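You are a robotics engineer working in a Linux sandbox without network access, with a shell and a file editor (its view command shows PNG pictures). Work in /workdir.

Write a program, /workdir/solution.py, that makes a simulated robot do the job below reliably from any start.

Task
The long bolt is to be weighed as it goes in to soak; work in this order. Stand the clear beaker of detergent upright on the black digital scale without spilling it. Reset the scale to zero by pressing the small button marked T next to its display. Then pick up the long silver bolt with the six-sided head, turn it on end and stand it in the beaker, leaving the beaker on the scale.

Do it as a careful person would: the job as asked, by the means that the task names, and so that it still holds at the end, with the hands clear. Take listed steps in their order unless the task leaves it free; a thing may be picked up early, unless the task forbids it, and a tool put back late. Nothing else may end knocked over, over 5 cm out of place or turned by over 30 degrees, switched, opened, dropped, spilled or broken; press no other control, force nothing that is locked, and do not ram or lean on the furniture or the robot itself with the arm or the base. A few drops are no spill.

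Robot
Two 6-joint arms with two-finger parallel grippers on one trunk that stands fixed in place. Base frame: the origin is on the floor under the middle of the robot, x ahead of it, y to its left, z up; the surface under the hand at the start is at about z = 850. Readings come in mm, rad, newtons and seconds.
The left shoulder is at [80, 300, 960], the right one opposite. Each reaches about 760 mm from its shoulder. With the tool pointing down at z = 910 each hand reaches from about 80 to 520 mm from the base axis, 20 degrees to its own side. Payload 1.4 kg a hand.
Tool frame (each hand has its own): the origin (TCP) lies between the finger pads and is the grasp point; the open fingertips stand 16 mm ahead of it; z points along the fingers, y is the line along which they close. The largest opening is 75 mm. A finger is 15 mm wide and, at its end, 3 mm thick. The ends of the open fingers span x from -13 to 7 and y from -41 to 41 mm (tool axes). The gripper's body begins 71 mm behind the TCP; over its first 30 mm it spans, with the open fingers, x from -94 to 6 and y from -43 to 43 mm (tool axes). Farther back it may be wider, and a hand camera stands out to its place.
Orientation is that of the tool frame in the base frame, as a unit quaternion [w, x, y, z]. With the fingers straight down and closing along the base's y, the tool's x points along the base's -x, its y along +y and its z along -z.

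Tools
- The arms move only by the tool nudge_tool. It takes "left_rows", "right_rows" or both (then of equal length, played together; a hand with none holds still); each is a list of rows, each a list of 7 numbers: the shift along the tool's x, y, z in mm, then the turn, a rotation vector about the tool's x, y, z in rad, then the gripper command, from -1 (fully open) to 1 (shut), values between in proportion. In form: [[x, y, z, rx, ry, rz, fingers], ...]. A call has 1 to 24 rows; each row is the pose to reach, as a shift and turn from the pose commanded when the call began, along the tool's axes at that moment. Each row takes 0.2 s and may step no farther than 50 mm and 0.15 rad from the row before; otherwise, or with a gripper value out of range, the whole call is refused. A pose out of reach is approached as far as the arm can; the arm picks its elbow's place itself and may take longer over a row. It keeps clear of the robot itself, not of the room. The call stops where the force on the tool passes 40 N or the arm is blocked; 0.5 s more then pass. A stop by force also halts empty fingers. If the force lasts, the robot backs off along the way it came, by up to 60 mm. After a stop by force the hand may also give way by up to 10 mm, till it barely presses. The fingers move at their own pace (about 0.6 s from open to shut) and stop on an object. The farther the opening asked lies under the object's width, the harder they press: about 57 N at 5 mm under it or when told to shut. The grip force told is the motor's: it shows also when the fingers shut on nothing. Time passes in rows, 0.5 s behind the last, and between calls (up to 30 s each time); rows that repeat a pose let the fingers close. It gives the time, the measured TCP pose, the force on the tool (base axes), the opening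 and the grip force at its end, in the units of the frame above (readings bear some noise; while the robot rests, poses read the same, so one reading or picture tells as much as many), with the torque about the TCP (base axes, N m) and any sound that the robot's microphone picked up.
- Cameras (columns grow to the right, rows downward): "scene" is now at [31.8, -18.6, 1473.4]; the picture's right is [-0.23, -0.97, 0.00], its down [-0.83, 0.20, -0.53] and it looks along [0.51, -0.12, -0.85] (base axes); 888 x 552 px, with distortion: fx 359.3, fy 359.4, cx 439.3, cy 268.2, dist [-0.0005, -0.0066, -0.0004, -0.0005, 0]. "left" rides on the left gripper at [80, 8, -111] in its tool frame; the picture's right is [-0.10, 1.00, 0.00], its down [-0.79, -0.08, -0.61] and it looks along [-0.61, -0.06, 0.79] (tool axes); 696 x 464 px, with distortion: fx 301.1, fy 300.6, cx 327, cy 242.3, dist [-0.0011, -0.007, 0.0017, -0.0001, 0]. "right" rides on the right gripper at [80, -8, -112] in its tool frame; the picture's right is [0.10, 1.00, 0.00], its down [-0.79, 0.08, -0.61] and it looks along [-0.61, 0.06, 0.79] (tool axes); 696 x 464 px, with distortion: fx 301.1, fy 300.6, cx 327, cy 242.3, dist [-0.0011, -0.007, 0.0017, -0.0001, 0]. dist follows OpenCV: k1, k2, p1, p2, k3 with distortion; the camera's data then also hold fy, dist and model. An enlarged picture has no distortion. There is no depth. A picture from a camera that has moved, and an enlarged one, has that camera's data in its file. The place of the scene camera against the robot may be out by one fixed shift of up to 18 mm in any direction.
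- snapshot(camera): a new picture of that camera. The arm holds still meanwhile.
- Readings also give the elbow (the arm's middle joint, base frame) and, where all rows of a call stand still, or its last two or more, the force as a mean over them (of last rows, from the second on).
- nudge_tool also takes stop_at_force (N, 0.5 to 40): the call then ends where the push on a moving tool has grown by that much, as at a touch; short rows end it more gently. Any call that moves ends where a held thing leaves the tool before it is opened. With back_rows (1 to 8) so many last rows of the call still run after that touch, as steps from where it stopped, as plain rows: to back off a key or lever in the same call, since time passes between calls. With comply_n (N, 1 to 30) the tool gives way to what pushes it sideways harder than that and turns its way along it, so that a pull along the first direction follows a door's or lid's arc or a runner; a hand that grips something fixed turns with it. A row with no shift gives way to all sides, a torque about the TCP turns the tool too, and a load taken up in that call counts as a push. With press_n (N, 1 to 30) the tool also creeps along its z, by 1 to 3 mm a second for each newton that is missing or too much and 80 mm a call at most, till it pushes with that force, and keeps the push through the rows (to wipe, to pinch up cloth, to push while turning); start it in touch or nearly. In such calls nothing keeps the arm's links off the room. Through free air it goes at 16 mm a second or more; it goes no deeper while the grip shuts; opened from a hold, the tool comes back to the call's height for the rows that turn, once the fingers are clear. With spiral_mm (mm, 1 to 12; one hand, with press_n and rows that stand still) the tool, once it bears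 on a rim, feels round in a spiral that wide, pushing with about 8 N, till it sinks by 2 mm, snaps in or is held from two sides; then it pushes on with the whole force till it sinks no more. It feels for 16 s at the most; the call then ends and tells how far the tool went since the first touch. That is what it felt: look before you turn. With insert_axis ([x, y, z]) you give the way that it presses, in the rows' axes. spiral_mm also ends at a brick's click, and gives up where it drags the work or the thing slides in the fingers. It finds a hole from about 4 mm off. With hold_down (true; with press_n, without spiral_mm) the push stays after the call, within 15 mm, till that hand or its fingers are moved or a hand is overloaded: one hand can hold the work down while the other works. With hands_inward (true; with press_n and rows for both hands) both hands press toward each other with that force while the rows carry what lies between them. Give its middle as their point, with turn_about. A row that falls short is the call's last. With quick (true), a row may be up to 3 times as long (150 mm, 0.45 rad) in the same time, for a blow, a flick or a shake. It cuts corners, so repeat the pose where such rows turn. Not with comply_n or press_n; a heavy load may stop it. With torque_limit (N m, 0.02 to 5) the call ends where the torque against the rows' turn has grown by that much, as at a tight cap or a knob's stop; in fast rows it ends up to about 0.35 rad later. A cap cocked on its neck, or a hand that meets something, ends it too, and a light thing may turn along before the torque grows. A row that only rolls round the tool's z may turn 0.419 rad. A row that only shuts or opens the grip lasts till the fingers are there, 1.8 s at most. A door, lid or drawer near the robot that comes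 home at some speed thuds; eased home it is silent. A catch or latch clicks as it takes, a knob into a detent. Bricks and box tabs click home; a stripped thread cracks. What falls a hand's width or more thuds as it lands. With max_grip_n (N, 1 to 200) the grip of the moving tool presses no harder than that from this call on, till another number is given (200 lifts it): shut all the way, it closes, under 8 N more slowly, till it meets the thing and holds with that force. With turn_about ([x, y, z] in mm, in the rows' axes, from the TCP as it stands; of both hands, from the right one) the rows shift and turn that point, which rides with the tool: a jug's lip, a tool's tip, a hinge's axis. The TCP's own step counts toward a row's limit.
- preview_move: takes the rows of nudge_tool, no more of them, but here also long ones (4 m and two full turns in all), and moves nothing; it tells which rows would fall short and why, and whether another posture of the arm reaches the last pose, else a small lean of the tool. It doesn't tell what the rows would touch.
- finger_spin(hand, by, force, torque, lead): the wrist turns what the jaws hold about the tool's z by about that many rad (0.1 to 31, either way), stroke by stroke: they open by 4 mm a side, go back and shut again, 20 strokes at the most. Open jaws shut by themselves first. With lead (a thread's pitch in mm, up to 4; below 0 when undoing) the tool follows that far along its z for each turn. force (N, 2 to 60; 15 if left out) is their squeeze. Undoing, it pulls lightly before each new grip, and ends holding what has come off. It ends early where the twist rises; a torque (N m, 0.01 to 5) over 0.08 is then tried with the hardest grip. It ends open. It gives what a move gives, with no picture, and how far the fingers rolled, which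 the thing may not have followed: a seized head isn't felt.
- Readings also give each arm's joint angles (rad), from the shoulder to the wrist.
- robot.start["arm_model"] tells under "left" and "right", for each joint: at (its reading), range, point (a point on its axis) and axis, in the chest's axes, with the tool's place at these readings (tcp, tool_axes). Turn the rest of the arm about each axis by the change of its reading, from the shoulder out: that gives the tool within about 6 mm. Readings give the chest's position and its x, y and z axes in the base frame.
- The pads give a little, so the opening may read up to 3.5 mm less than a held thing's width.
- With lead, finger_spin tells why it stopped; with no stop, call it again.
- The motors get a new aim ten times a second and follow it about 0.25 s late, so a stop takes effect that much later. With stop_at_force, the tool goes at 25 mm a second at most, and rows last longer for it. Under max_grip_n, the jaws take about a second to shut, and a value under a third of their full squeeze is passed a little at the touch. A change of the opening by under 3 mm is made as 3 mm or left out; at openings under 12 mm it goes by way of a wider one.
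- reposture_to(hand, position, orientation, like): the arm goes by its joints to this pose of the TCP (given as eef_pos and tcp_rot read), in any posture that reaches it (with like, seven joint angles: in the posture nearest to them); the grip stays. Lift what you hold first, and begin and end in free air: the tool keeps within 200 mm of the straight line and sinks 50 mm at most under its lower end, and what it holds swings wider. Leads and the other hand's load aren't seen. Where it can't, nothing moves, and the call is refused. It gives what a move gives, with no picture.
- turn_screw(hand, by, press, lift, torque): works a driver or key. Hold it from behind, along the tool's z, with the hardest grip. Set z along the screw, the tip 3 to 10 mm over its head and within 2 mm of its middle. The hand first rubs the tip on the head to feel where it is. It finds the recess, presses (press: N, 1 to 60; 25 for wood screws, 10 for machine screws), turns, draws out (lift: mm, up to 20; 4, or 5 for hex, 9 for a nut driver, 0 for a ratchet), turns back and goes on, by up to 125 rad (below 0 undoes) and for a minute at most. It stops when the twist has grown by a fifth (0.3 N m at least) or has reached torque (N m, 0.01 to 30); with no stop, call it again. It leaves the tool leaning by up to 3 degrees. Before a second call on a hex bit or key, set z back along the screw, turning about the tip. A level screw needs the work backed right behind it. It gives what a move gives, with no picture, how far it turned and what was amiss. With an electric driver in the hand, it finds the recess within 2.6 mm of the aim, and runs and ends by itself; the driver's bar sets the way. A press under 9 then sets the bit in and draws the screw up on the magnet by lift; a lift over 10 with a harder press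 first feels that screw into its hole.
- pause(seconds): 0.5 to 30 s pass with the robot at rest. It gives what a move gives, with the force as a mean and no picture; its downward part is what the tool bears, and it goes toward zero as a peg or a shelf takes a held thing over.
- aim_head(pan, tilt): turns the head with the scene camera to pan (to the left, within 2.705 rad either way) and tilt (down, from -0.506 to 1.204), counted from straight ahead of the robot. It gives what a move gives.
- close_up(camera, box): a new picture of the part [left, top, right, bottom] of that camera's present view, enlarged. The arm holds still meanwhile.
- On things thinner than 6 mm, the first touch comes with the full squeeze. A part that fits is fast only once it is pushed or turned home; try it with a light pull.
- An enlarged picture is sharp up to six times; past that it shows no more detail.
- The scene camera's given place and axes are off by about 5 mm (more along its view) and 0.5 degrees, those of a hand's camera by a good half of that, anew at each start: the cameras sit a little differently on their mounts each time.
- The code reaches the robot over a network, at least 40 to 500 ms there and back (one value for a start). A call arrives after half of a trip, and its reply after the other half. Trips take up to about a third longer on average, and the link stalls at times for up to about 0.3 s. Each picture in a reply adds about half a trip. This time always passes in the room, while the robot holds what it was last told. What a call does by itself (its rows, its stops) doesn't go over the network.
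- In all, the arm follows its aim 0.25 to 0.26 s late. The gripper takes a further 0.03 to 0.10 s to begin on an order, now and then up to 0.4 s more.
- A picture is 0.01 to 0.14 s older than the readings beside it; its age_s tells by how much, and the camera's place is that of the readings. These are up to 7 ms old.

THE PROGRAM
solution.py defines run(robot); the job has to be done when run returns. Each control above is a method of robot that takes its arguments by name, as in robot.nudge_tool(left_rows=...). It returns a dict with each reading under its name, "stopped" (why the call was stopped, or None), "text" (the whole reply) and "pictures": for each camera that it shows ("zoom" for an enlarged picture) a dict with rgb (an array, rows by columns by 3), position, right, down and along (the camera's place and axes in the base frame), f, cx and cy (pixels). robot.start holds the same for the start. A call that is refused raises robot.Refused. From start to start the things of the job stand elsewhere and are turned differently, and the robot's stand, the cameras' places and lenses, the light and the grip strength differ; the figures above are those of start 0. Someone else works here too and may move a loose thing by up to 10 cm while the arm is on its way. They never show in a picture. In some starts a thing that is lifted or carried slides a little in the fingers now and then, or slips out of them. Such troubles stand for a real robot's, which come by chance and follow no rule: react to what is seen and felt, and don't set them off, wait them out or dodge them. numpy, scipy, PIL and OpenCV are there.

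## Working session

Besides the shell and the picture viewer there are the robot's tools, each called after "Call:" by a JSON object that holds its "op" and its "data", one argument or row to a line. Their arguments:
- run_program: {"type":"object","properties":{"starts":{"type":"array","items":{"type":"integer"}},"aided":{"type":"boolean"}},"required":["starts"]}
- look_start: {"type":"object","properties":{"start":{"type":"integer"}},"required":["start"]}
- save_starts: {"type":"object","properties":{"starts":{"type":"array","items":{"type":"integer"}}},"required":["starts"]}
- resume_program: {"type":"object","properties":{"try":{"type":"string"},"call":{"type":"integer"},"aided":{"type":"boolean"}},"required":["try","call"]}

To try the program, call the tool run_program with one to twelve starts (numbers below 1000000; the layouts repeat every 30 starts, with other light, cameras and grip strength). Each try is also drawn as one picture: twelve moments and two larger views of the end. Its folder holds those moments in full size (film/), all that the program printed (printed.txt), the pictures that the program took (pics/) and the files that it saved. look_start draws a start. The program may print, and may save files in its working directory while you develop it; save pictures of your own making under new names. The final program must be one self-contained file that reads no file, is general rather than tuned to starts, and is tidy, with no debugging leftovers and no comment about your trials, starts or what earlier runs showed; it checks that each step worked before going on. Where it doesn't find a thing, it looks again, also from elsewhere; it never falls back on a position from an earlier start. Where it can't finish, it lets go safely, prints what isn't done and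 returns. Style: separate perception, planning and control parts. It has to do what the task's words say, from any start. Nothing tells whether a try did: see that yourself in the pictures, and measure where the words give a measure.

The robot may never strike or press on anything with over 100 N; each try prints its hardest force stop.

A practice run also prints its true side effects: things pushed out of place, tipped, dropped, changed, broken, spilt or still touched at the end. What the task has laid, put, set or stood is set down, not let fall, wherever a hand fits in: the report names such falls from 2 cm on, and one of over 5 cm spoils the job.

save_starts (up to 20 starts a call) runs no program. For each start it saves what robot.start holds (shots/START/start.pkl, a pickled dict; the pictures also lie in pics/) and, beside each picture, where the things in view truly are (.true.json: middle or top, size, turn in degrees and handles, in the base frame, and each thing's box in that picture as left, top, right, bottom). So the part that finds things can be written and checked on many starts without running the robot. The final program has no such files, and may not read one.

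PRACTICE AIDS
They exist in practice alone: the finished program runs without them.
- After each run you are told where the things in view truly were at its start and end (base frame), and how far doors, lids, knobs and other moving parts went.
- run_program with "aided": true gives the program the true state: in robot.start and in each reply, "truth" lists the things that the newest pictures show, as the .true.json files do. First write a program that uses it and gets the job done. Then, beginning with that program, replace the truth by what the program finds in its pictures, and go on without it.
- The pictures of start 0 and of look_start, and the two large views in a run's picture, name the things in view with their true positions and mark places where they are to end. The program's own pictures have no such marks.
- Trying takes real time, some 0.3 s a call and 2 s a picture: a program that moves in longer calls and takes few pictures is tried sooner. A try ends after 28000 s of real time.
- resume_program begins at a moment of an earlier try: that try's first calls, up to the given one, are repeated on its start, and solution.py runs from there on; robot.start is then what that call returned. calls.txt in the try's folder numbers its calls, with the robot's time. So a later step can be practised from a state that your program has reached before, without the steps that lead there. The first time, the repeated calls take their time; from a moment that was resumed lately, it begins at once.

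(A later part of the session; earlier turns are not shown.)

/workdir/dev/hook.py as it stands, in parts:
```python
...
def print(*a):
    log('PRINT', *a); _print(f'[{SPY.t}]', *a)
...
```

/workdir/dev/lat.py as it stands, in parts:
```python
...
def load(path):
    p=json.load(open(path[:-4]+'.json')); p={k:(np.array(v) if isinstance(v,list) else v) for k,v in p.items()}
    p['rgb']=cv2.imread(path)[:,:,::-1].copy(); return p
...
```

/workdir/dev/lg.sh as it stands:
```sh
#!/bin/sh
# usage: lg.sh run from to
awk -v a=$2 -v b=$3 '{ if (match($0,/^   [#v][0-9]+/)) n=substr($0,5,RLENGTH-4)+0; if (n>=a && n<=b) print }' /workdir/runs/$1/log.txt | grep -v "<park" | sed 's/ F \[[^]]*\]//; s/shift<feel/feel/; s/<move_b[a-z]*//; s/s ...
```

Call:
{"op": "run_program", "data": {
  "starts": [110,111,112,113,114,115,116,117,118,119],
  "aided": true
}}

```text
start 110: the program ran to its end; ended at 161 s after 141 calls; force stops 0; side effects: none; picture: runs/019_start110/film.png
truly, at the start (base frame, mm): cup of bath detergent middle [552.0, 308.0, 897.0], turned 175.0 degrees; small digital scale pan top [678.0, 20.0, 868.0], turned -90.0 degrees; small digital scale tare button middle [574.0, -35.0, 869.0], slid to -0.0 (shut 0.0, open 2.0); long hex bolt middle [439.0, 3.0, 856.0], turned -99.0 degrees; face gear middle [505.0, -310.0, 857.0], turned -90.0 degrees; scorched armature middle [420.0, -500.0, 871.0], turned -90.0 degrees; new armature middle [495.0, -500.0, 871.0], turned -90.0 degrees; ball bearing started in its seat middle [625.0, -350.0, 872.0], slid to 0.0 (shut 0.0, open 6.0); grease brush middle [345.0, -520.0, 858.0], turned -90.0 degrees; motor end shield middle [625.0, -350.0, 860.0], turned -90.0 degrees; fuse test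 key middle [621.0, -556.0, 880.0], slid to -0.0 (shut 0.0, open 2.0); hammer plug middle [637.0, 616.0, 866.0], turned -60.0 degrees; cartridge fuse middle [610.0, -639.0, 855.0], turned -90.0 degrees; crank gear in the case middle [664.0, 456.0, 917.0], turned to -0.0 degrees (shut 0.0, open 360.0); armature tester switch middle [729.0, -544.0, 885.0], turned to -9.0 degrees (shut -9.0, open 9.0); small digital scale middle [660.0, 20.0, 859.0], turned -90.0 degrees
truly, at the end (base frame, mm): cup of bath detergent middle [667.0, 33.0, 915.0], turned -178.0 degrees; small digital scale tare button middle [574.0, -35.0, 869.0], slid to -0.0 (shut 0.0, open 2.0); long hex bolt middle [673.0, 24.0, 934.0], turned -167.0 degrees; scorched armature middle [420.0, -500.0, 871.0], turned -90.0 degrees; grease brush middle [345.0, -520.0, 858.0], turned -90.0 degrees; new armature middle [495.0, -500.0, 871.0], turned -90.0 degrees; face gear middle [505.0, -310.0, 857.0], turned -90.0 degrees; crank gear in the case middle [664.0, 456.0, 917.0], turned to -0.0 degrees (shut 0.0, open 360.0); ball bearing started in its seat middle [625.0, -350.0, 872.0], slid to 0.0 (shut 0.0, open 6.0); motor end shield middle [625.0, -350.0, 860.0], turned -90.0 degrees; fuse test key middle [621.0, -556.0, 880.0], slid to -0.0 (shut 0.0, open 2.0); hammer gear case middle [720.0, 356.0, 894.0], turned -67.0 degrees; hammer plug middle [637.0, 616.0, 866.0], turned -60.0 degrees; cartridge fuse middle [610.0, -639.0, 855.0], turned -90.0 degrees; hammer armature middle [746.0, 509.0, 893.0], turned to -0.0 degrees (shut 0.0, open 360.0)
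truly, parts that move: small digital scale tare button slides from 0 (shut) to 2 (open) mm: -0 at the start, -0 to 1.4 on the way, -0 at the end; ball bearing started in its seat slides from 0 (shut) to 6 (open) mm: 0 at the start, 0 to 0 on the way, 0 at the end; fuse test key slides from 0 (shut) to 2 (open) mm: -0 at the start, -0 to -0 on the way, -0 at the end; crank gear in the case turns from 0 (shut) to 360 (open) degrees: -0 at the start, -0 to -0 on the way, -0 at the end; armature tester switch turns from -9 (shut) to 9 (open) degrees: -9 at the start, -9 to -9 on the way, -9 at the end; press ram slides from 0 (shut) to 32 (open) mm: 0 at the start, 0 to 0 on the way, 0 at the end; hammer armature turns from 0 (shut) to 360 (open) degrees: -0 at the start, -0 to -0 on the way, -0 at the end; bit case lid turns from 0 (shut) to 170 (open) degrees: -0 at the start, -0 to -0 on the way, -0 at the end
end 160.2 141

start 111: the program ran to its end; ended at 241 s after 195 calls; force stops 0; side effects: none; picture: runs/019_start111/film.png
truly, at the start (base frame, mm): cup of bath detergent middle [589.0, 208.0, 897.0], turned 177.0 degrees; small digital scale pan top [728.0, -30.0, 868.0], turned -90.0 degrees; small digital scale tare button middle [624.0, -85.0, 869.0], slid to -0.0 (shut 0.0, open 2.0); long hex bolt middle [564.0, -255.0, 856.0], turned 159.0 degrees; face gear middle [555.0, -360.0, 857.0], turned -90.0 degrees; scorched armature middle [470.0, -550.0, 871.0], turned -90.0 degrees; grease brush middle [395.0, -570.0, 858.0], turned -90.0 degrees; new armature middle [545.0, -550.0, 871.0], turned -90.0 degrees; ball bearing started in its seat middle [675.0, -400.0, 872.0], slid to 0.0 (shut 0.0, open 6.0); motor end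 shield middle [675.0, -400.0, 860.0], turned -90.0 degrees; hammer gear case middle [770.0, 306.0, 894.0], turned -67.0 degrees; hammer plug middle [687.0, 566.0, 866.0], turned -60.0 degrees; fuse test key middle [671.0, -606.0, 880.0], slid to -0.0 (shut 0.0, open 2.0); small digital scale middle [710.0, -30.0, 859.0], turned -90.0 degrees; hammer armature middle [796.0, 459.0, 893.0], turned to -0.0 degrees (shut 0.0, open 360.0)
truly, at the end (base frame, mm): cup of bath detergent middle [710.0, -24.0, 915.0], turned 161.0 degrees; small digital scale pan top [728.0, -30.0, 868.0], turned -90.0 degrees; small digital scale tare button middle [624.0, -85.0, 869.0], slid to -0.0 (shut 0.0, open 2.0); long hex bolt middle [703.0, -26.0, 927.0], turned 26.0 degrees; scorched armature middle [470.0, -550.0, 871.0], turned -90.0 degrees; grease brush middle [395.0, -570.0, 858.0], turned -90.0 degrees; face gear middle [555.0, -360.0, 857.0], turned -90.0 degrees; new armature middle [545.0, -550.0, 871.0], turned -90.0 degrees; crank gear in the case middle [714.0, 406.0, 917.0], turned to -0.0 degrees (shut 0.0, open 360.0); ball bearing started in its seat middle [675.0, -400.0, 872.0], slid to 0.0 (shut 0.0, open 6.0); motor end shield middle [675.0, -400.0, 860.0], turned -90.0 degrees; hammer plug middle [687.0, 566.0, 866.0], turned -60.0 degrees; fuse test key middle [671.0, -606.0, 880.0], slid to -0.0 (shut 0.0, open 2.0)
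truly, parts that move: small digital scale tare button slides from 0 (shut) to 2 (open) mm: -0 at the start, -0 to 0.2 on the way, -0 at the end; ball bearing started in its seat slides from 0 (shut) to 6 (open) mm: 0 at the start, 0 to 0 on the way, 0 at the end; fuse test key slides from 0 (shut) to 2 (open) mm: -0 at the start, -0 to -0 on the way, -0 at the end; hammer armature turns from 0 (shut) to 360 (open) degrees: -0 at the start, -0 to -0 on the way, -0 at the end; press ram slides from 0 (shut) to 32 (open) mm: 0 at the start, 0 to 0 on the way, 0 at the end; crank gear in the case turns from 0 (shut) to 360 (open) degrees: -0 at the start, -0 to -0 on the way, -0 at the end; bit case lid turns from 0 (shut) to 170 (open) degrees: -0 at the start, -0 to -0 on the way, -0 at the end; armature tester switch turns from -9 (shut) to 9 (open) degrees: -9 at the start, -9 to -9 on the way, -9 at the end
[129.8] Looking again: the bolt is no longer where it was.
end 239.6 195

start 112: the program ran to its end; ended at 228 s after 176 calls; force stops 0; side effects: none; picture: runs/019_start112/film.png
truly, at the start (base frame, mm): cup of bath detergent middle [465.0, 228.0, 897.0], turned 169.0 degrees; small digital scale pan top [678.0, -30.0, 868.0], turned -90.0 degrees; small digital scale tare button middle [574.0, -85.0, 869.0], slid to -0.0 (shut 0.0, open 2.0); long hex bolt middle [498.0, -191.0, 856.0], turned 56.0 degrees; face gear middle [505.0, -360.0, 857.0], turned -90.0 degrees; motor end shield middle [625.0, -400.0, 860.0], turned -90.0 degrees; scorched armature middle [420.0, -550.0, 871.0], turned -90.0 degrees; new armature middle [495.0, -550.0, 871.0], turned -90.0 degrees; grease brush middle [345.0, -570.0, 858.0],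 turned -90.0 degrees; crank gear in the case middle [664.0, 406.0, 917.0], turned to -0.0 degrees (shut 0.0, open 360.0); fuse test key middle [621.0, -606.0, 880.0], slid to -0.0 (shut 0.0, open 2.0); small digital scale middle [660.0, -30.0, 859.0], turned -90.0 degrees; hammer gear case middle [720.0, 306.0, 894.0], turned -67.0 degrees; hammer plug middle [637.0, 566.0, 866.0], turned -60.0 degrees; press ram middle [790.0, -320.0, 1042.0], slid to 0.0 (shut 0.0, open 32.0); armature tester switch middle [729.0, -594.0, 885.0], turned to -9.0 degrees (shut -9.0, open 9.0)
truly, at the end (base frame, mm): cup of bath detergent middle [671.0, -31.0, 915.0], turned 140.0 degrees; small digital scale pan top [678.0, -30.0, 868.0], turned -90.0 degrees; small digital scale tare button middle [574.0, -85.0, 869.0], slid to -0.0 (shut 0.0, open 2.0); long hex bolt middle [662.0, -29.0, 927.0], turned 31.0 degrees; scorched armature middle [420.0, -550.0, 871.0], turned -90.0 degrees; face gear middle [505.0, -360.0, 857.0], turned -90.0 degrees; new armature middle [495.0, -550.0, 871.0], turned -90.0 degrees; grease brush middle [345.0, -570.0, 858.0], turned -90.0 degrees; crank gear in the case middle [664.0, 406.0, 917.0], turned to -0.0 degrees (shut 0.0, open 360.0); ball bearing started in its seat middle [625.0, -400.0, 872.0], slid to 0.0 (shut 0.0, open 6.0); motor end shield middle [625.0, -400.0, 860.0], turned -90.0 degrees; hammer plug middle [637.0, 566.0, 866.0], turned -60.0 degrees; fuse test key middle [621.0, -606.0, 880.0], slid to -0.0 (shut 0.0, open 2.0); hammer gear case middle [720.0, 306.0, 894.0], turned -67.0 degrees; press ram middle [790.0, -320.0, 1042.0], slid to 0.0 (shut 0.0, open 32.0); hammer armature middle [746.0, 459.0, 893.0], turned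 to -0.0 degrees (shut 0.0, open 360.0)
truly, parts that move: small digital scale tare button slides from 0 (shut) to 2 (open) mm: -0 at the start, -0 to 1.2 on the way, -0 at the end; crank gear in the case turns from 0 (shut) to 360 (open) degrees: -0 at the start, -0 to -0 on the way, -0 at the end; fuse test key slides from 0 (shut) to 2 (open) mm: -0 at the start, -0 to -0 on the way, -0 at the end; press ram slides from 0 (shut) to 32 (open) mm: 0 at the start, 0 to 0 on the way, 0 at the end; armature tester switch turns from -9 (shut) to 9 (open) degrees: -9 at the start, -9 to -9 on the way, -9 at the end; hammer armature turns from 0 (shut) to 360 (open) degrees: -0 at the start, -0 to -0 on the way, -0 at the end; ball bearing started in its seat slides from 0 (shut) to 6 (open) mm: 0 at the start, 0 to 0 on the way, 0 at the end; press lever turns from 0 (shut) to 140 (open) degrees: -0 at the start, -0 to -0 on the way, -0 at the end
end 226.2 176

start 113: the program ran to its end; ended at 163 s after 132 calls; force stops 0; side effects: none; picture: runs/019_start113/film.png
truly, at the start (base frame, mm): cup of bath detergent middle [518.0, 194.0, 897.0], turned 38.0 degrees; small digital scale pan top [678.0, -80.0, 868.0], turned -90.0 degrees; small digital scale tare button middle [574.0, -135.0, 869.0], slid to -0.0 (shut 0.0, open 2.0); long hex bolt middle [455.0, -237.0, 856.0], turned 104.0 degrees; face gear middle [505.0, -410.0, 857.0], turned -90.0 degrees; scorched armature middle [420.0, -600.0, 871.0], turned -90.0 degrees; hammer gear case middle [720.0, 256.0, 894.0], turned -67.0 degrees; new armature middle [495.0, -600.0, 871.0], turned -90.0 degrees; hammer plug middle [637.0, 516.0, 866.0], turned -60.0 degrees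; grease brush middle [345.0, -620.0, 858.0], turned -90.0 degrees; small digital scale middle [660.0, -80.0, 859.0], turned -90.0 degrees; hammer armature middle [746.0, 409.0, 893.0], turned to -0.0 degrees (shut 0.0, open 360.0); press ram middle [790.0, -370.0, 1042.0], slid to 0.0 (shut 0.0, open 32.0); flange screw middle [842.0, 294.0, 856.0], turned 94.0 degrees
truly, at the end (base frame, mm): cup of bath detergent middle [679.0, -80.0, 915.0], turned 10.0 degrees; small digital scale pan top [678.0, -80.0, 868.0], turned -90.0 degrees; small digital scale tare button middle [574.0, -135.0, 869.0], slid to -0.0 (shut 0.0, open 2.0); long hex bolt middle [683.0, -77.0, 934.0], turned -156.0 degrees; face gear middle [505.0, -410.0, 857.0], turned -90.0 degrees; scorched armature middle [420.0, -600.0, 871.0], turned -90.0 degrees; new armature middle [495.0, -600.0, 871.0], turned -90.0 degrees; crank gear in the case middle [664.0, 356.0, 917.0], turned to -0.0 degrees (shut 0.0, open 360.0); grease brush middle [345.0, -620.0, 858.0], turned -90.0 degrees; ball bearing started in its seat middle [625.0, -450.0, 872.0], slid to 0.0 (shut 0.0, open 6.0); motor end shield middle [625.0, -450.0, 860.0], turned -90.0 degrees; hammer plug middle [637.0, 516.0, 866.0], turned -60.0 degrees; hammer gear case middle [720.0, 256.0, 894.0], turned -67.0 degrees; press ram middle [790.0, -370.0, 1042.0], slid to 0.0 (shut 0.0, open 32.0); hammer armature middle [746.0, 409.0, 893.0], turned to -0.0 degrees (shut 0.0, open 360.0)
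truly, parts that move: small digital scale tare button slides from 0 (shut) to 2 (open) mm: -0 at the start, -0 to 0.9 on the way, -0 at the end; hammer armature turns from 0 (shut) to 360 (open) degrees: -0 at the start, -0 to -0 on the way, -0 at the end; press ram slides from 0 (shut) to 32 (open) mm: 0 at the start, 0 to 0 on the way, 0 at the end; crank gear in the case turns from 0 (shut) to 360 (open) degrees: -0 at the start, -0 to -0 on the way, -0 at the end; ball bearing started in its seat slides from 0 (shut) to 6 (open) mm: 0 at the start, 0 to 0 on the way, 0 at the end; press lever turns from 0 (shut) to 140 (open) degrees: -0 at the start, -0 to -0 on the way, -0 at the end; bit case lid turns from 0 (shut) to 170 (open) degrees: -0 at the start, -0 to -0 on the way, -0 at the end
end 161.9 132

start 114: the program ran to its end; ended at 222 s after 174 calls; force stops 0; side effects: none; picture: runs/019_start114/film.png
truly, at the start (base frame, mm): cup of bath detergent middle [498.0, 213.0, 897.0], turned 109.0 degrees; small digital scale pan top [678.0, -30.0, 868.0], turned -90.0 degrees; small digital scale tare button middle [574.0, -85.0, 869.0], slid to -0.0 (shut 0.0, open 2.0); long hex bolt middle [504.0, -120.0, 856.0], turned 90.0 degrees; face gear middle [505.0, -360.0, 857.0], turned -90.0 degrees; ball bearing started in its seat middle [625.0, -400.0, 872.0], slid to 0.0 (shut 0.0, open 6.0); motor end shield middle [625.0, -400.0, 860.0], turned -90.0 degrees; scorched armature middle [420.0, -550.0, 871.0], turned -90.0 degrees; new armature middle [495.0, -550.0, 871.0], turned -90.0 degrees; grease brush middle [345.0, -570.0, 858.0], turned -90.0 degrees; crank gear in the case middle [664.0, 406.0, 917.0],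 turned to -0.0 degrees (shut 0.0, open 360.0); small digital scale middle [660.0, -30.0, 859.0], turned -90.0 degrees; fuse test key middle [621.0, -606.0, 880.0], slid to -0.0 (shut 0.0, open 2.0); hammer gear case middle [720.0, 306.0, 894.0], turned -67.0 degrees; press ram middle [790.0, -320.0, 1042.0], slid to 0.0 (shut 0.0, open 32.0); hammer plug middle [637.0, 566.0, 866.0], turned -60.0 degrees
truly, at the end (base frame, mm): cup of bath detergent middle [675.0, -40.0, 915.0], turned 94.0 degrees; small digital scale pan top [678.0, -30.0, 868.0], turned -90.0 degrees; small digital scale tare button middle [574.0, -85.0, 869.0], slid to -0.0 (shut 0.0, open 2.0); long hex bolt middle [668.0, -37.0, 927.0], turned 11.0 degrees; scorched armature middle [420.0, -550.0, 871.0], turned -90.0 degrees; face gear middle [505.0, -360.0, 857.0], turned -90.0 degrees; new armature middle [495.0, -550.0, 871.0], turned -90.0 degrees; grease brush middle [345.0, -570.0, 858.0], turned -90.0 degrees; crank gear in the case middle [664.0, 406.0, 917.0], turned to -0.0 degrees (shut 0.0, open 360.0); ball bearing started in its seat middle [625.0, -400.0, 872.0], slid to 0.0 (shut 0.0, open 6.0); motor end shield middle [625.0, -400.0, 860.0], turned -90.0 degrees; hammer plug middle [637.0, 566.0, 866.0], turned -60.0 degrees; hammer gear case middle [720.0, 306.0, 894.0], turned -67.0 degrees; fuse test key middle [621.0, -606.0, 880.0], slid to -0.0 (shut 0.0, open 2.0); press ram middle [790.0, -320.0, 1042.0], slid to 0.0 (shut 0.0, open 32.0); hammer armature middle [746.0, 459.0, 893.0], turned to -0.0 degrees (shut 0.0, open 360.0)
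truly, parts that move: small digital scale tare button slides from 0 (shut) to 2 (open) mm: -0 at the start, -0 to 1.2 on the way, -0 at the end; ball bearing started in its seat slides from 0 (shut) to 6 (open) mm: 0 at the start, 0 to 0 on the way, 0 at the end; crank gear in the case turns from 0 (shut) to 360 (open) degrees: -0 at the start, -0 to -0 on the way, -0 at the end; fuse test key slides from 0 (shut) to 2 (open) mm: -0 at the start, -0 to -0 on the way, -0 at the end; press ram slides from 0 (shut) to 32 (open) mm: 0 at the start, 0 to 0 on the way, 0 at the end; armature tester switch turns from -9 (shut) to 9 (open) degrees: -9 at the start, -9 to -9 on the way, -9 at the end; hammer armature turns from 0 (shut) to 360 (open) degrees: -0 at the start, -0 to -0 on the way, -0 at the end; press lever turns from 0 (shut) to 140 (open) degrees: -0 at the start, -0 to -0 on the way, -0 at the end
[68.0] Looking again: a pose is out of reach of the right arm.
end 221.0 174

start 115: the program ran to its end; ended at 222 s after 180 calls; force stops 0; side effects: none; picture: runs/019_start115/film.png
truly, at the start (base frame, mm): cup of bath detergent middle [517.0, 214.0, 897.0], turned 64.0 degrees; small digital scale pan top [728.0, 20.0, 868.0], turned -90.0 degrees; small digital scale tare button middle [624.0, -35.0, 869.0], slid to -0.0 (shut 0.0, open 2.0); long hex bolt middle [559.0, -210.0, 856.0], turned -159.0 degrees; face gear middle [555.0, -310.0, 857.0], turned -90.0 degrees; scorched armature middle [470.0, -500.0, 871.0], turned -90.0 degrees; grease brush middle [395.0, -520.0, 858.0], turned -90.0 degrees; new armature middle [545.0, -500.0, 871.0], turned -90.0 degrees; ball bearing started in its seat middle [675.0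, -350.0, 872.0], slid to 0.0 (shut 0.0, open 6.0); motor end shield middle [675.0, -350.0, 860.0], turned -90.0 degrees; fuse test key middle [671.0, -556.0, 880.0], slid to -0.0 (shut 0.0, open 2.0); cartridge fuse middle [660.0, -639.0, 855.0], turned -90.0 degrees; crank gear in the case middle [714.0, 456.0, 917.0], turned to -0.0 degrees (shut 0.0, open 360.0); small digital scale middle [710.0, 20.0, 859.0], turned -90.0 degrees
truly, at the end (base frame, mm): cup of bath detergent middle [719.0, 13.0, 915.0], turned 50.0 degrees; small digital scale pan top [728.0, 20.0, 868.0], turned -90.0 degrees; small digital scale tare button middle [624.0, -35.0, 869.0], slid to -0.0 (shut 0.0, open 2.0); long hex bolt middle [714.0, 13.0, 927.0], turned 36.0 degrees; scorched armature middle [470.0, -500.0, 871.0], turned -90.0 degrees; grease brush middle [395.0, -520.0, 858.0], turned -90.0 degrees; new armature middle [545.0, -500.0, 871.0], turned -90.0 degrees; face gear middle [555.0, -310.0, 857.0], turned -90.0 degrees; crank gear in the case middle [714.0, 456.0, 917.0], turned to -0.0 degrees (shut 0.0, open 360.0); ball bearing started in its seat middle [675.0, -350.0, 872.0], slid to 0.0 (shut 0.0, open 6.0); motor end shield middle [675.0, -350.0, 860.0], turned -90.0 degrees; fuse test key middle [671.0, -556.0, 880.0], slid to -0.0 (shut 0.0, open 2.0); vice jaw middle [360.0, -800.0, 920.0], slid to 0.0 (shut 0.0, open 80.0)
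truly, parts that move: small digital scale tare button slides from 0 (shut) to 2 (open) mm: -0 at the start, -0 to 1.1 on the way, -0 at the end; ball bearing started in its seat slides from 0 (shut) to 6 (open) mm: 0 at the start, 0 to 0 on the way, 0 at the end; fuse test key slides from 0 (shut) to 2 (open) mm: -0 at the start, -0 to -0 on the way, -0 at the end; crank gear in the case turns from 0 (shut) to 360 (open) degrees: -0 at the start, -0 to -0 on the way, -0 at the end; press ram slides from 0 (shut) to 32 (open) mm: 0 at the start, 0 to 0 on the way, 0 at the end; armature tester switch turns from -9 (shut) to 9 (open) degrees: -9 at the start, -9 to -9 on the way, -9 at the end; vice jaw slides from 0 (shut) to 80 (open) mm: 0 at the start, 0 to 0 on the way, 0 at the end; hammer armature turns from 0 (shut) to 360 (open) degrees: -0 at the start, -0 to -0 on the way, -0 at the end
end 220.6 180

start 116: the program ran to its end; ended at 190 s after 143 calls; force stops 0; side effects: none; picture: runs/019_start116/film.png
truly, at the start (base frame, mm): cup of bath detergent middle [468.0, 228.0, 897.0], turned -163.0 degrees; small digital scale pan top [678.0, -30.0, 868.0], turned -90.0 degrees; small digital scale tare button middle [574.0, -85.0, 869.0], slid to -0.0 (shut 0.0, open 2.0); long hex bolt middle [445.0, -108.0, 856.0], turned 153.0 degrees; face gear middle [505.0, -360.0, 857.0], turned -90.0 degrees; ball bearing started in its seat middle [625.0, -400.0, 872.0], slid to 0.0 (shut 0.0, open 6.0); motor end shield middle [625.0, -400.0, 860.0], turned -90.0 degrees; scorched armature middle [420.0, -550.0, 871.0], turned -90.0 degrees; new armature middle [495.0, -550.0, 871.0], turned -90.0 degrees; crank gear in the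 case middle [664.0, 406.0, 917.0], turned to -0.0 degrees (shut 0.0, open 360.0); small digital scale middle [660.0, -30.0, 859.0], turned -90.0 degrees; fuse test key middle [621.0, -606.0, 880.0], slid to -0.0 (shut 0.0, open 2.0); hammer gear case middle [720.0, 306.0, 894.0], turned -67.0 degrees; hammer plug middle [637.0, 566.0, 866.0], turned -60.0 degrees; press ram middle [790.0, -320.0, 1042.0], slid to 0.0 (shut 0.0, open 32.0); armature tester switch middle [729.0, -594.0, 885.0], turned to -9.0 degrees (shut -9.0, open 9.0)
truly, at the end (base frame, mm): cup of bath detergent middle [676.0, -30.0, 915.0], turned 168.0 degrees; small digital scale pan top [678.0, -30.0, 868.0], turned -90.0 degrees; small digital scale tare button middle [574.0, -85.0, 869.0], slid to -0.0 (shut 0.0, open 2.0); long hex bolt middle [680.0, -30.0, 928.0], turned -153.0 degrees; scorched armature middle [420.0, -550.0, 871.0], turned -90.0 degrees; face gear middle [505.0, -360.0, 857.0], turned -90.0 degrees; new armature middle [495.0, -550.0, 871.0], turned -90.0 degrees; grease brush middle [345.0, -570.0, 858.0], turned -90.0 degrees; crank gear in the case middle [664.0, 406.0, 917.0], turned to -0.0 degrees (shut 0.0, open 360.0); ball bearing started in its seat middle [625.0, -400.0, 872.0], slid to 0.0 (shut 0.0, open 6.0); motor end shield middle [625.0, -400.0, 860.0], turned -90.0 degrees; hammer plug middle [637.0, 566.0, 866.0], turned -60.0 degrees; fuse test key middle [621.0, -606.0, 880.0], slid to -0.0 (shut 0.0, open 2.0); hammer gear case middle [720.0, 306.0, 894.0], turned -67.0 degrees; press ram middle [790.0, -320.0, 1042.0], slid to 0.0 (shut 0.0, open 32.0); hammer armature middle [746.0, 459.0, 893.0], turned to -0.0 degrees (shut 0.0, open 360.0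)
truly, parts that move: small digital scale tare button slides from 0 (shut) to 2 (open) mm: -0 at the start, -0 to 1.1 on the way, -0 at the end; ball bearing started in its seat slides from 0 (shut) to 6 (open) mm: 0 at the start, 0 to 0 on the way, 0 at the end; crank gear in the case turns from 0 (shut) to 360 (open) degrees: -0 at the start, -0 to -0 on the way, -0 at the end; fuse test key slides from 0 (shut) to 2 (open) mm: -0 at the start, -0 to -0 on the way, -0 at the end; press ram slides from 0 (shut) to 32 (open) mm: 0 at the start, 0 to 0 on the way, 0 at the end; armature tester switch turns from -9 (shut) to 9 (open) degrees: -9 at the start, -9 to -9 on the way, -9 at the end; hammer armature turns from 0 (shut) to 360 (open) degrees: -0 at the start, -0 to -0 on the way, -0 at the end; press lever turns from 0 (shut) to 140 (open) degrees: -0 at the start, -0 to -0 on the way, -0 at the end
end 188.5 143

start 117: the program ran to its end; ended at 261 s after 216 calls; force stops 0; side effects: none; picture: runs/019_start117/film.png
truly, at the start (base frame, mm): cup of bath detergent middle [450.0, 244.0, 897.0], turned -51.0 degrees; small digital scale pan top [728.0, 20.0, 868.0], turned -90.0 degrees; small digital scale tare button middle [624.0, -35.0, 869.0], slid to -0.0 (shut 0.0, open 2.0); long hex bolt middle [394.0, -123.0, 856.0], turned 174.0 degrees; face gear middle [555.0, -310.0, 857.0], turned -90.0 degrees; scorched armature middle [470.0, -500.0, 871.0], turned -90.0 degrees; grease brush middle [395.0, -520.0, 858.0], turned -90.0 degrees; new armature middle [545.0, -500.0, 871.0], turned -90.0 degrees; ball bearing started in its seat middle [675.0, -350.0, 872.0], slid to 0.0 (shut 0.0, open 6.0); motor end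 shield middle [675.0, -350.0, 860.0], turned -90.0 degrees; fuse test key middle [671.0, -556.0, 880.0], slid to -0.0 (shut 0.0, open 2.0); cartridge fuse middle [660.0, -639.0, 855.0], turned -90.0 degrees; crank gear in the case middle [714.0, 456.0, 917.0], turned to -0.0 degrees (shut 0.0, open 360.0); cartridge fuse middle [690.0, -639.0, 855.0], turned -90.0 degrees
truly, at the end (base frame, mm): cup of bath detergent middle [705.0, 10.0, 915.0], turned -80.0 degrees; small digital scale pan top [728.0, 20.0, 868.0], turned -90.0 degrees; small digital scale tare button middle [624.0, -35.0, 869.0], slid to -0.0 (shut 0.0, open 2.0); long hex bolt middle [699.0, 7.0, 927.0], turned 14.0 degrees; scorched armature middle [470.0, -500.0, 871.0], turned -90.0 degrees; grease brush middle [395.0, -520.0, 858.0], turned -90.0 degrees; new armature middle [545.0, -500.0, 871.0], turned -90.0 degrees; face gear middle [555.0, -310.0, 857.0], turned -90.0 degrees; crank gear in the case middle [714.0, 456.0, 917.0], turned to -0.0 degrees (shut 0.0, open 360.0); ball bearing started in its seat middle [675.0, -350.0, 872.0], slid to 0.0 (shut 0.0, open 6.0); motor end shield middle [675.0, -350.0, 860.0], turned -90.0 degrees; fuse test key middle [671.0, -556.0, 880.0], slid to -0.0 (shut 0.0, open 2.0); hammer gear case middle [770.0, 356.0, 894.0], turned -67.0 degrees; vice jaw middle [360.0, -800.0, 920.0], slid to 0.0 (shut 0.0, open 80.0)
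truly, parts that move: small digital scale tare button slides from 0 (shut) to 2 (open) mm: -0 at the start, -0 to 2 on the way, -0 at the end; ball bearing started in its seat slides from 0 (shut) to 6 (open) mm: 0 at the start, 0 to 0 on the way, 0 at the end; fuse test key slides from 0 (shut) to 2 (open) mm: -0 at the start, -0 to -0 on the way, -0 at the end; crank gear in the case turns from 0 (shut) to 360 (open) degrees: -0 at the start, -0 to -0 on the way, -0 at the end; press ram slides from 0 (shut) to 32 (open) mm: 0 at the start, 0 to 0 on the way, 0 at the end; armature tester switch turns from -9 (shut) to 9 (open) degrees: -9 at the start, -9 to -9 on the way, -9 at the end; hammer armature turns from 0 (shut) to 360 (open) degrees: -0 at the start, -0 to -0 on the way, -0 at the end; bit case lid turns from 0 (shut) to 170 (open) degrees: -0 at the start, -0 to -0 on the way, -0 at the end
[137.8] Looking again: the bolt is no longer where it was.
end 259.9 216

start 118: the program ran to its end; ended at 192 s after 141 calls; force stops 0; side effects: none; picture: runs/019_start118/film.png
truly, at the start (base frame, mm): cup of bath detergent middle [419.0, 128.0, 897.0], turned -93.0 degrees; small digital scale pan top [678.0, -30.0, 868.0], turned -90.0 degrees; small digital scale tare button middle [574.0, -85.0, 869.0], slid to -0.0 (shut 0.0, open 2.0); long hex bolt middle [382.0, -62.0, 856.0], turned 175.0 degrees; face gear middle [505.0, -360.0, 857.0], turned -90.0 degrees; ball bearing started in its seat middle [625.0, -400.0, 872.0], slid to 0.0 (shut 0.0, open 6.0); motor end shield middle [625.0, -400.0, 860.0], turned -90.0 degrees; scorched armature middle [420.0, -550.0, 871.0], turned -90.0 degrees; new armature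 middle [495.0, -550.0, 871.0], turned -90.0 degrees; grease brush middle [345.0, -570.0, 858.0], turned -90.0 degrees; crank gear in the case middle [664.0, 406.0, 917.0], turned to -0.0 degrees (shut 0.0, open 360.0); hammer gear case middle [720.0, 306.0, 894.0], turned -67.0 degrees; hammer plug middle [637.0, 566.0, 866.0], turned -60.0 degrees; small digital scale middle [660.0, -30.0, 859.0], turned -90.0 degrees; fuse test key middle [621.0, -606.0, 880.0], slid to -0.0 (shut 0.0, open 2.0); hammer armature middle [746.0, 459.0, 893.0], turned to -0.0 degrees (shut 0.0, open 360.0)
truly, at the end (base frame, mm): cup of bath detergent middle [681.0, -27.0, 915.0], turned -116.0 degrees; small digital scale pan top [678.0, -30.0, 868.0], turned -90.0 degrees; small digital scale tare button middle [574.0, -85.0, 869.0], slid to -0.0 (shut 0.0, open 2.0); long hex bolt middle [675.0, -31.0, 934.0], turned -158.0 degrees; scorched armature middle [420.0, -550.0, 871.0], turned -90.0 degrees; face gear middle [505.0, -360.0, 857.0], turned -90.0 degrees; grease brush middle [345.0, -570.0, 858.0], turned -90.0 degrees; new armature middle [495.0, -550.0, 871.0], turned -90.0 degrees; crank gear in the case middle [664.0, 406.0, 917.0], turned to -0.0 degrees (shut 0.0, open 360.0); ball bearing started in its seat middle [625.0, -400.0, 872.0], slid to 0.0 (shut 0.0, open 6.0); motor end shield middle [625.0, -400.0, 860.0], turned -90.0 degrees; hammer plug middle [637.0, 566.0, 866.0], turned -60.0 degrees; fuse test key middle [621.0, -606.0, 880.0], slid to -0.0 (shut 0.0, open 2.0); hammer gear case middle [720.0, 306.0, 894.0], turned -67.0 degrees; press ram middle [790.0, -320.0, 1042.0], slid to 0.0 (shut 0.0, open 32.0)
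truly, parts that move: small digital scale tare button slides from 0 (shut) to 2 (open) mm: -0 at the start, -0 to 1.3 on the way, -0 at the end; ball bearing started in its seat slides from 0 (shut) to 6 (open) mm: 0 at the start, 0 to 0 on the way, 0 at the end; crank gear in the case turns from 0 (shut) to 360 (open) degrees: -0 at the start, -0 to -0 on the way, -0 at the end; fuse test key slides from 0 (shut) to 2 (open) mm: -0 at the start, -0 to -0 on the way, -0 at the end; hammer armature turns from 0 (shut) to 360 (open) degrees: -0 at the start, -0 to -0 on the way, -0 at the end; press ram slides from 0 (shut) to 32 (open) mm: 0 at the start, 0 to 0 on the way, 0 at the end; armature tester switch turns from -9 (shut) to 9 (open) degrees: -9 at the start, -9 to -9 on the way, -9 at the end; bit case lid turns from 0 (shut) to 170 (open) degrees: -0 at the start, -0 to -0 on the way, -0 at the end
end 189.9 141

start 119: the program ran to its end; ended at 189 s after 143 calls; force stops 0; side effects: none; picture: runs/019_start119/film.png
truly, at the start (base frame, mm): cup of bath detergent middle [489.0, 94.0, 897.0], turned 66.0 degrees; small digital scale pan top [678.0, -30.0, 868.0], turned -90.0 degrees; small digital scale tare button middle [574.0, -85.0, 869.0], slid to -0.0 (shut 0.0, open 2.0); long hex bolt middle [387.0, -74.0, 856.0], turned 137.0 degrees; face gear middle [505.0, -360.0, 857.0], turned -90.0 degrees; motor end shield middle [625.0, -400.0, 860.0], turned -90.0 degrees; scorched armature middle [420.0, -550.0, 871.0], turned -90.0 degrees; new armature middle [495.0, -550.0, 871.0], turned -90.0 degrees; grease brush middle [345.0, -570.0, 858.0], turned -90.0 degrees; crank gear in the case middle [664.0,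 406.0, 917.0], turned to -0.0 degrees (shut 0.0, open 360.0); hammer gear case middle [720.0, 306.0, 894.0], turned -67.0 degrees; hammer plug middle [637.0, 566.0, 866.0], turned -60.0 degrees; fuse test key middle [621.0, -606.0, 880.0], slid to -0.0 (shut 0.0, open 2.0); small digital scale middle [660.0, -30.0, 859.0], turned -90.0 degrees; hammer armature middle [746.0, 459.0, 893.0], turned to -0.0 degrees (shut 0.0, open 360.0); press ram middle [790.0, -320.0, 1042.0], slid to 0.0 (shut 0.0, open 32.0)
truly, at the end (base frame, mm): cup of bath detergent middle [675.0, -30.0, 915.0], turned 46.0 degrees; small digital scale pan top [678.0, -30.0, 868.0], turned -90.0 degrees; small digital scale tare button middle [574.0, -85.0, 869.0], slid to -0.0 (shut 0.0, open 2.0); long hex bolt middle [678.0, -28.0, 934.0], turned -151.0 degrees; scorched armature middle [420.0, -550.0, 871.0], turned -90.0 degrees; face gear middle [505.0, -360.0, 857.0], turned -90.0 degrees; new armature middle [495.0, -550.0, 871.0], turned -90.0 degrees; grease brush middle [345.0, -570.0, 858.0], turned -90.0 degrees; crank gear in the case middle [664.0, 406.0, 917.0], turned to -0.0 degrees (shut 0.0, open 360.0); ball bearing started in its seat middle [625.0, -400.0, 872.0], slid to 0.0 (shut 0.0, open 6.0); motor end shield middle [625.0, -400.0, 860.0], turned -90.0 degrees; hammer plug middle [637.0, 566.0, 866.0], turned -60.0 degrees; fuse test key middle [621.0, -606.0, 880.0], slid to -0.0 (shut 0.0, open 2.0); hammer gear case middle [720.0, 306.0, 894.0], turned -67.0 degrees; press ram middle [790.0, -320.0, 1042.0], slid to 0.0 (shut 0.0, open 32.0); hammer armature middle [746.0, 459.0, 893.0], turned to -0.0 degrees (shut 0.0, open 360.0)
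truly, parts that move: small digital scale tare button slides from 0 (shut) to 2 (open) mm: -0 at the start, -0 to 1.5 on the way, -0 at the end; crank gear in the case turns from 0 (shut) to 360 (open) degrees: -0 at the start, -0 to -0 on the way, -0 at the end; fuse test key slides from 0 (shut) to 2 (open) mm: -0 at the start, -0 to -0 on the way, -0 at the end; hammer armature turns from 0 (shut) to 360 (open) degrees: -0 at the start, -0 to -0 on the way, -0 at the end; press ram slides from 0 (shut) to 32 (open) mm: 0 at the start, 0 to 0 on the way, 0 at the end; armature tester switch turns from -9 (shut) to 9 (open) degrees: -9 at the start, -9 to -9 on the way, -9 at the end; ball bearing started in its seat slides from 0 (shut) to 6 (open) mm: 0 at the start, 0 to 0 on the way, 0 at the end; bit case lid turns from 0 (shut) to 170 (open) degrees: -0 at the start, -0 to -0 on the way, -0 at the end
end 187.4 143
```

```bash
cd /workdir && python dev/stat.py '019*'; echo; n=$(grep -n PRINT runs/019_start114/log.txt | head -1 | cut -d: -f1); grep -n "plan_carry" runs/019_start114/log.txt; dev/lg.sh 019_start114 25 75 | cut -c1-190
```

```text
start110 tilt 4 z [8, 34, 50, 39, 35, 37, 35] (left p60 -5 0) l a20 b0 w7.2 neck11/22° ['press_tare#84'] cupshift0
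start111 tilt 5 z [8, 34, 60, 39, 42, 43, 39, 33, 39, 41, 50] (left p74 -26 -10) relay relay w7.0 r a14 b0 w7.0 neck17/15° ['press_tare#88'] cupshift0
start112 tilt 3 z [10, 32, 33, 38, 49, 49, 45, 38] (right p60 0 0) relay w6.7 r a20 b0 w7.0 neck24/22° ['press_tare#81'] cupshift0
start113 tilt 3 z [20, 27, 23, 33, 36, 34, 38, 41, 55, 45, 40] (right p58 0 0) r a8 b0 w6.8 neck22/9° ['press_tare#80'] cupshift0
start114 tilt 4 z [13, 32, 54, 37, 37, 39, 40, 40, 39, 25, 23, 29] (right p60 -5 0) (left p66 -10 0) r a20 b0 w7.1 neck22/23° ['press_tare#121'] cupshift1
start115 tilt 4 z [13, 34, 53, 40, 37, 39, 38] (left p70 -15 0) relay w6.8 r a14 b0 w7.3 neck18/14° ['press_tare#87'] cupshift0
start116 tilt 3 z [17, 23, 32, 40, 38, 38, 53, 48, 38, 39] (right p60 -5 0) r a-4 b-7 w6.8 neck23/-4° ['press_tare#91'] cupshift0
start117 tilt 4 z [-1, 27, 38, 38, 48, 44, 40, 38] (right p70 -21 10) r a2 b-7 relay w7.0 r a14 b0 w7.0 neck20/16° ['press_tare#97'] cupshift0
start118 tilt 3 z [4, 36, 53, 41, 40, 38, 42] (right p60 0 0) r a2 b-7 w7.0 neck16/2° ['press_tare#87'] cupshift0
start119 tilt 4 z [4, 37, 51, 38, 38, 39, 39] (right p58 0 0) r a8 b0 w7.0 neck20/8° ['press_tare#91'] cupshift0

42: = plan_carry Carry(right p60 -5 0)
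87: = plan_carry Carry(left p66 -10 0)

 v025 scene overview
 v026 scene locate_beaker = fit_beaker [498.3 205.7 850. ] = plan_carry Carry(right p60 -5 0)
 #27 39.2 r 10r [ 525.3 -120.6 1122.7] p60 w 75.0 0.0 travel<close_in_on_beaker 
 #28 41.8 r 9r [435.6 129.4 994.7] p41 w 75.0 0.1 travel<close_in_on_beaker 
 v029 right sight_beaker = fit_beaker [508.3 219.7 841.9]
 #30 44.4 r 7r [470.5 176.4 910.8] p60 w 75.0 0.1 move<close_in_on_beaker 
 #31 45.3 r 1r [469.9 174.7 904.7] p60 w 75.0 0.1 settle<close_in_on_beaker 
 #32 46.2 r 1r [470. 174.6 904.6] p60 w 75.0 0.0 settle<close_in_on_beaker 
 #33 47.1 r 1r [471. 174.4 905.8] p60 w 75.0 0.1 settle<close_in_on_beaker 
 v034 right sight_beaker = fit_beaker [506.2 221.5 854.6]
 #35 48.2 r 1r [467.9 175. 906.4] p59 w 75.0 0.0 move<close_in_on_beaker 
 #36 49.1 r 1r [468.8 176.9 910.6] p59 w 75.0 0.0 settle<close_in_on_beaker 
 #37 50.0 r 1r [469.1 177.6 912.4] p60 w 75.0 0.0 settle<close_in_on_beaker 
 v038 right sight_beaker = fit_beaker [507.7 220.2 855.7]
 #39 51.5 r 1r [470.9 176.6 916.5] p60 w 75.0 0.0 move<close_in_on_beaker 
 v040 right sight_beaker = fit_beaker [505.6 222. 853.2]
 #41 52.6 r 1r [469.6 178.3 921.5] p60 w 75.0 0.1 move<close_in_on_beaker 
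 #42 53.5 r 1r [469.2 178.6 921.6] p60 w 75.0 0.1 settle<close_in_on_beaker 
 #43 54.4 r 1r [468.3 177.6 920.8] p60 w 75.0 0.1 settle<close_in_on_beaker 
 v044 right sight_beaker = fit_beaker [507.6 220.3 854. ]
 #45 57.4 r 10r [506.4 218.6 932. ] p61 w 75.0 0.0 move |T cup [502.0, 217.0, 897.0] y 119.0 tilt 0 [850.0, 945.0]
 #46 59.0 r 4r [507.4 221.9 923.4] p60 w 75.0 0.0 settle 
 #47 59.9 r 1r [507.3 219.6 912.9] p59 w 75.0 0.1 settle 
 #48 60.8 r 1r [507.5 220.4 913.6] p59 w 75.0 0.0 settle 
 #49 61.7 r 1r [507.4 219.1 910. ] p59 w 75.0 0.0 settle 
 #50 62.7 r 1r [506. 221.6 919.2] p60 w 75.0 0.0 settle 
 #51 64.3 r 2r [507.6 219.6 918.8] p60 w 67.6 21.9 grip |T cup [501.0, 218.0, 898.0] y 118.0 tilt 0 [850.0, 945.0]
 #52 65.9 r 2r [507.5 220.1 919.5] p60 w 75.0 0.0 grip |T cup [501.0, 217.0, 897.0] y 118.0 tilt 0 [850.0, 945.0]
 #53 68.0 r 7r [463.4 168.8 929.9] p60 w 75.0 0.0 shift 
PRINT Looking again: a pose is out of reach of the right arm.
 v056 scene see_scale = find_scale Scale(btn [575.9 -94.3 871. ] zero None) = reads_zero True
 v057 scene overview
 v058 scene locate_beaker = fit_beaker [502.4 210.4 850. ] = plan_carry Carry(left p66 -10 0)
 #59 78.0 l 11r [404.5 232.7 991.7] p41 w 75.0 0.0 travel<close_in_on_beaker 
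 v060 left sight_beaker = fit_beaker [503.6 215.8 850.8]
 #61 80.6 l 7r [449.3 223.9 920.1] p66 w 75.0 0.2 move<close_in_on_beaker 
 #62 81.5 l 1r [445.5 226.7 915. ] p66 w 75.0 0.1 settle<close_in_on_beaker 
 v063 left sight_beaker = fit_beaker [503.8 217.1 853.5]
 #64 84.5 l 10r [502.6 217.7 917.5] p66 w 75.0 0.1 move |T cup [503.0, 217.0, 897.0] y 114.0 tilt 0 [850.0, 945.0]
 #65 86.0 l 2r [503.1 218.2 917.7] p66 w 69.5 23.1 grip |T cup [503.0, 216.0, 898.0] y 114.0 tilt 0 [850.0, 945.0]
 #66 87.9 l 6r [497.1 219.3 935.9] p62 w 69.5 22.9 move<carry_beaker |T cup [496.0, 217.0, 915.0] y 114.0 tilt 4 [863.0, 966.0]
 #67 89.6 l 5r [501. 218.4 952.5] p65 w 69.5 23.0 settle<carry_beaker |T cup [501.0, 216.0, 931.0] y 114.0 tilt 2 [882.0, 980.0]
 v068 left sight_beaker = fit_beaker [500. 217.4 887.6]
 #69 92.4 l 9r [545.5 157.1 974.4] p68 w 69.5 22.9 move<carry_beaker |T cup [547.0, 157.0, 953.0] y 109.0 tilt 2 [904.0, 1002.0]
 #70 93.9 l 4r [546.1 154.6 957.1] p66 w 69.5 22.9 settle<carry_beaker |T cup [547.0, 155.0, 935.0] y 108.0 tilt 1 [887.0, 984.0] |T cup [547.0, 155.0, 936.0] y 108.0 tilt 1 [887.0, 984.0]
 v071 left sight_beaker = fit_beaker [546.3 153.8 892.2]
 #72 96.7 l 9r [586.6 89.8 959.2] p66 w 69.5 23.2 move<carry_beaker |T cup [588.0, 91.0, 937.0] y 103.0 tilt 1 [889.0, 985.0]
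 v073 left sight_beaker = fit_beaker [587.1 88.9 894.4]
 #74 99.6 l 9r [628.3 25.6 961.5] p66 w 69.5 23.1 move<carry_beaker |T cup [631.0, 28.0, 938.0] y 99.0 tilt 1 [890.0, 987.0] |T cup [632.0, 27.0, 939.0] y 99.0 tilt 1 [890.0, 987.0]
 v075 left sight_beaker = fit_beaker [628.3 24.7 897.3]
```

```bash
cd /workdir && ls dev; ls shots/0 shots/0/pics 2>/dev/null | head -20; python - <<'EOF'
import json,glob
f=glob.glob('/workdir/shots/0/**/*scene*.true.json',recursive=True)+glob.glob('/workdir/pics/*scene*.true.json')
print(f[:2]); d=json.load(open(f[0])); print(type(d), (d if isinstance(d,list) else list(d.items()))[:2] if True else 0)
EOF
```

```text
base.py
ends.py
err.py
final_013.py
hook.py
jd.pkl
kin.py
lat.py
lat2.py
lg.sh
mont.py
sheet2.py
src_012
stat.py
t.py
t1.py
t2.py
t3.py
t4.py
t5.py
t6.py
t_bolt.py
t_btn.py
t_cup.py
t_joint.py
t_joint2.py
t_lev.py
t_plan.py
t_plan2.py
t_scene.py
tab.py
tp.py
vv.py
x1.py
x2.py
x3.py
shots/0:
pics
start.pkl

shots/0/pics:
000_left.json
000_left.png
000_left.true.json
000_right.json
000_right.png
000_right.true.json
000_scene.json
000_scene.png
000_scene.true.json
['/workdir/shots/0/pics/000_scene.true.json']
<class 'dict'> [('time_s', 0.0), ('things', [{'name': 'cup of bath detergent', 'centre': [480.0, 173.0, 897.0], 'size': [75.0, 71.0, 95.0], 'yaw': -59.0, 'tilt': 0, 'foot_top_z': [850.0, 945.0], 'box': [265, 223, 319, 280]}, {'name': 'small digital scale pan', 'top': [728.0, 20.0, 868.0], 'size': [146.0, 140.0], 'yaw': -90.0}, {'name': 'small digital scale tare button', 'centre': [624.0, -35.0, 869.0], 'handles': [[624.0, -35.0, 871.0]], 'moves': 'slides', 'axis': [0.0, 0.0, -1.0], 'now': -0.0, 'shut_open': [0.0, 2.0], 'box': [386, 189, 394, 195]}, {'name': 'long hex bolt', 'centre': [451.0, -87.0, 856.0], 'size': [124.0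, 14.0, 12.0], 'yaw': -124.0, 'tilt': 0, 'foot_top_z': [850.0, 862.0], 'box': [400, 240, 458, 264]}, {'name': 'face gear', 'centre': [555.0, -310.0, 857.0], 'size': [86.0, 86.0, 14.0], 'yaw': -90.0, 'tilt': 0, 'foot_top_z': [850.0, 864.0], 'box': [496, 182, 523, 214]}, {'name': 'scorched armature', 'centre': [470.0, -500.0, 871.0], 'size': [160.0, 42.0, 42.0], 'yaw': -90.0, 'tilt': 0, 'foot_top_z': [850.0, 892.0], 'box': [576, 195, 631, 218]}, {'name': 'grease brush', 'centre': [395.0, -520.0, 858.0], 'size': [220.0, 51.0, 17.0], 'yaw': -90.0, 'tilt': 0, 'foot_top_z': [850.0, 867.0], 'handles': [[395.0, -456.0, 858.0]], 'box': [592, 227, 631, 249]}, {'name': 'new armature', 'centre': [545.0, -500.0, 871.0], 'size': [160.0, 42.0, 42.0], 'yaw': -90.0, 'tilt': 0, 'foot_top_z': [850.0, 892.0], 'box': [563, 171, 629, 193]}, {'name': 'ball bearing started in its seat', 'centre': [675.0, -350.0, 872.0], 'moves': 'slides', 'axis': [0.0, 0.0, -1.0], 'now': 0.0, 'shut_open': [0.0, 6.0], 'box': [509, 150, 521, 159]}, {'name': 'motor end shield', 'centre': [675.0, -350.0, 860.0], 'size': [66.0, 67.0, 20.0], 'yaw': -90.0, 'tilt': 0, 'foot_top_z': [850.0, 870.0], 'box': [497, 150, 530, 173]}, {'name': 'hammer gear case', 'centre': [770.0, 356.0, 894.0], 'size': [353.0, 101.0, 87.0], 'yaw': -67.0, 'tilt': 0, 'foot_top_z': [850.0, 937.0], 'box': [134, 138, 287, 202]}, {'name': 'fuse test key', 'centre': [671.0, -556.0, 880.0], 'handles': [[671.0, -556.0, 881.0]], 'moves': 'slides', 'axis': [0.0, 0.0, -1.0], 'now': -0.0, 'shut_open': [0.0, 2.0]}, {'name': 'small digital scale', 'centre': [710.0, 20.0, 859.0], 'size': [170.0, 220.0, 18.0], 'yaw': -90.0, 'tilt': 0, 'foot_top_z': [850.0, 868.0], 'box': [323, 137, 404, 212]}, {'name': 'hammer plug', 'centre': [687.0, 616.0, 866.0], 'size': [77.0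, 35.0, 39.0], 'yaw': -60.0, 'tilt': 1, 'foot_top_z': [846.0, 885.0]}, {'name': 'cartridge fuse', 'centre': [660.0, -639.0, 855.0], 'size': [38.0, 10.0, 10.0], 'yaw': -90.0, 'tilt': 0, 'foot_top_z': [850.0, 860.0]}, {'name': 'hammer armature', 'centre': [796.0, 509.0, 893.0], 'handles': [[811.0, 516.0, 893.0]], 'moves': 'turns', 'axis': [0.92, 0.4, 0.0], 'pivot': [771.0, 498.0, 893.0], 'now': -0.0, 'shut_open': [0.0, 360.0], 'box': [122, 151, 153, 171]}])]
```

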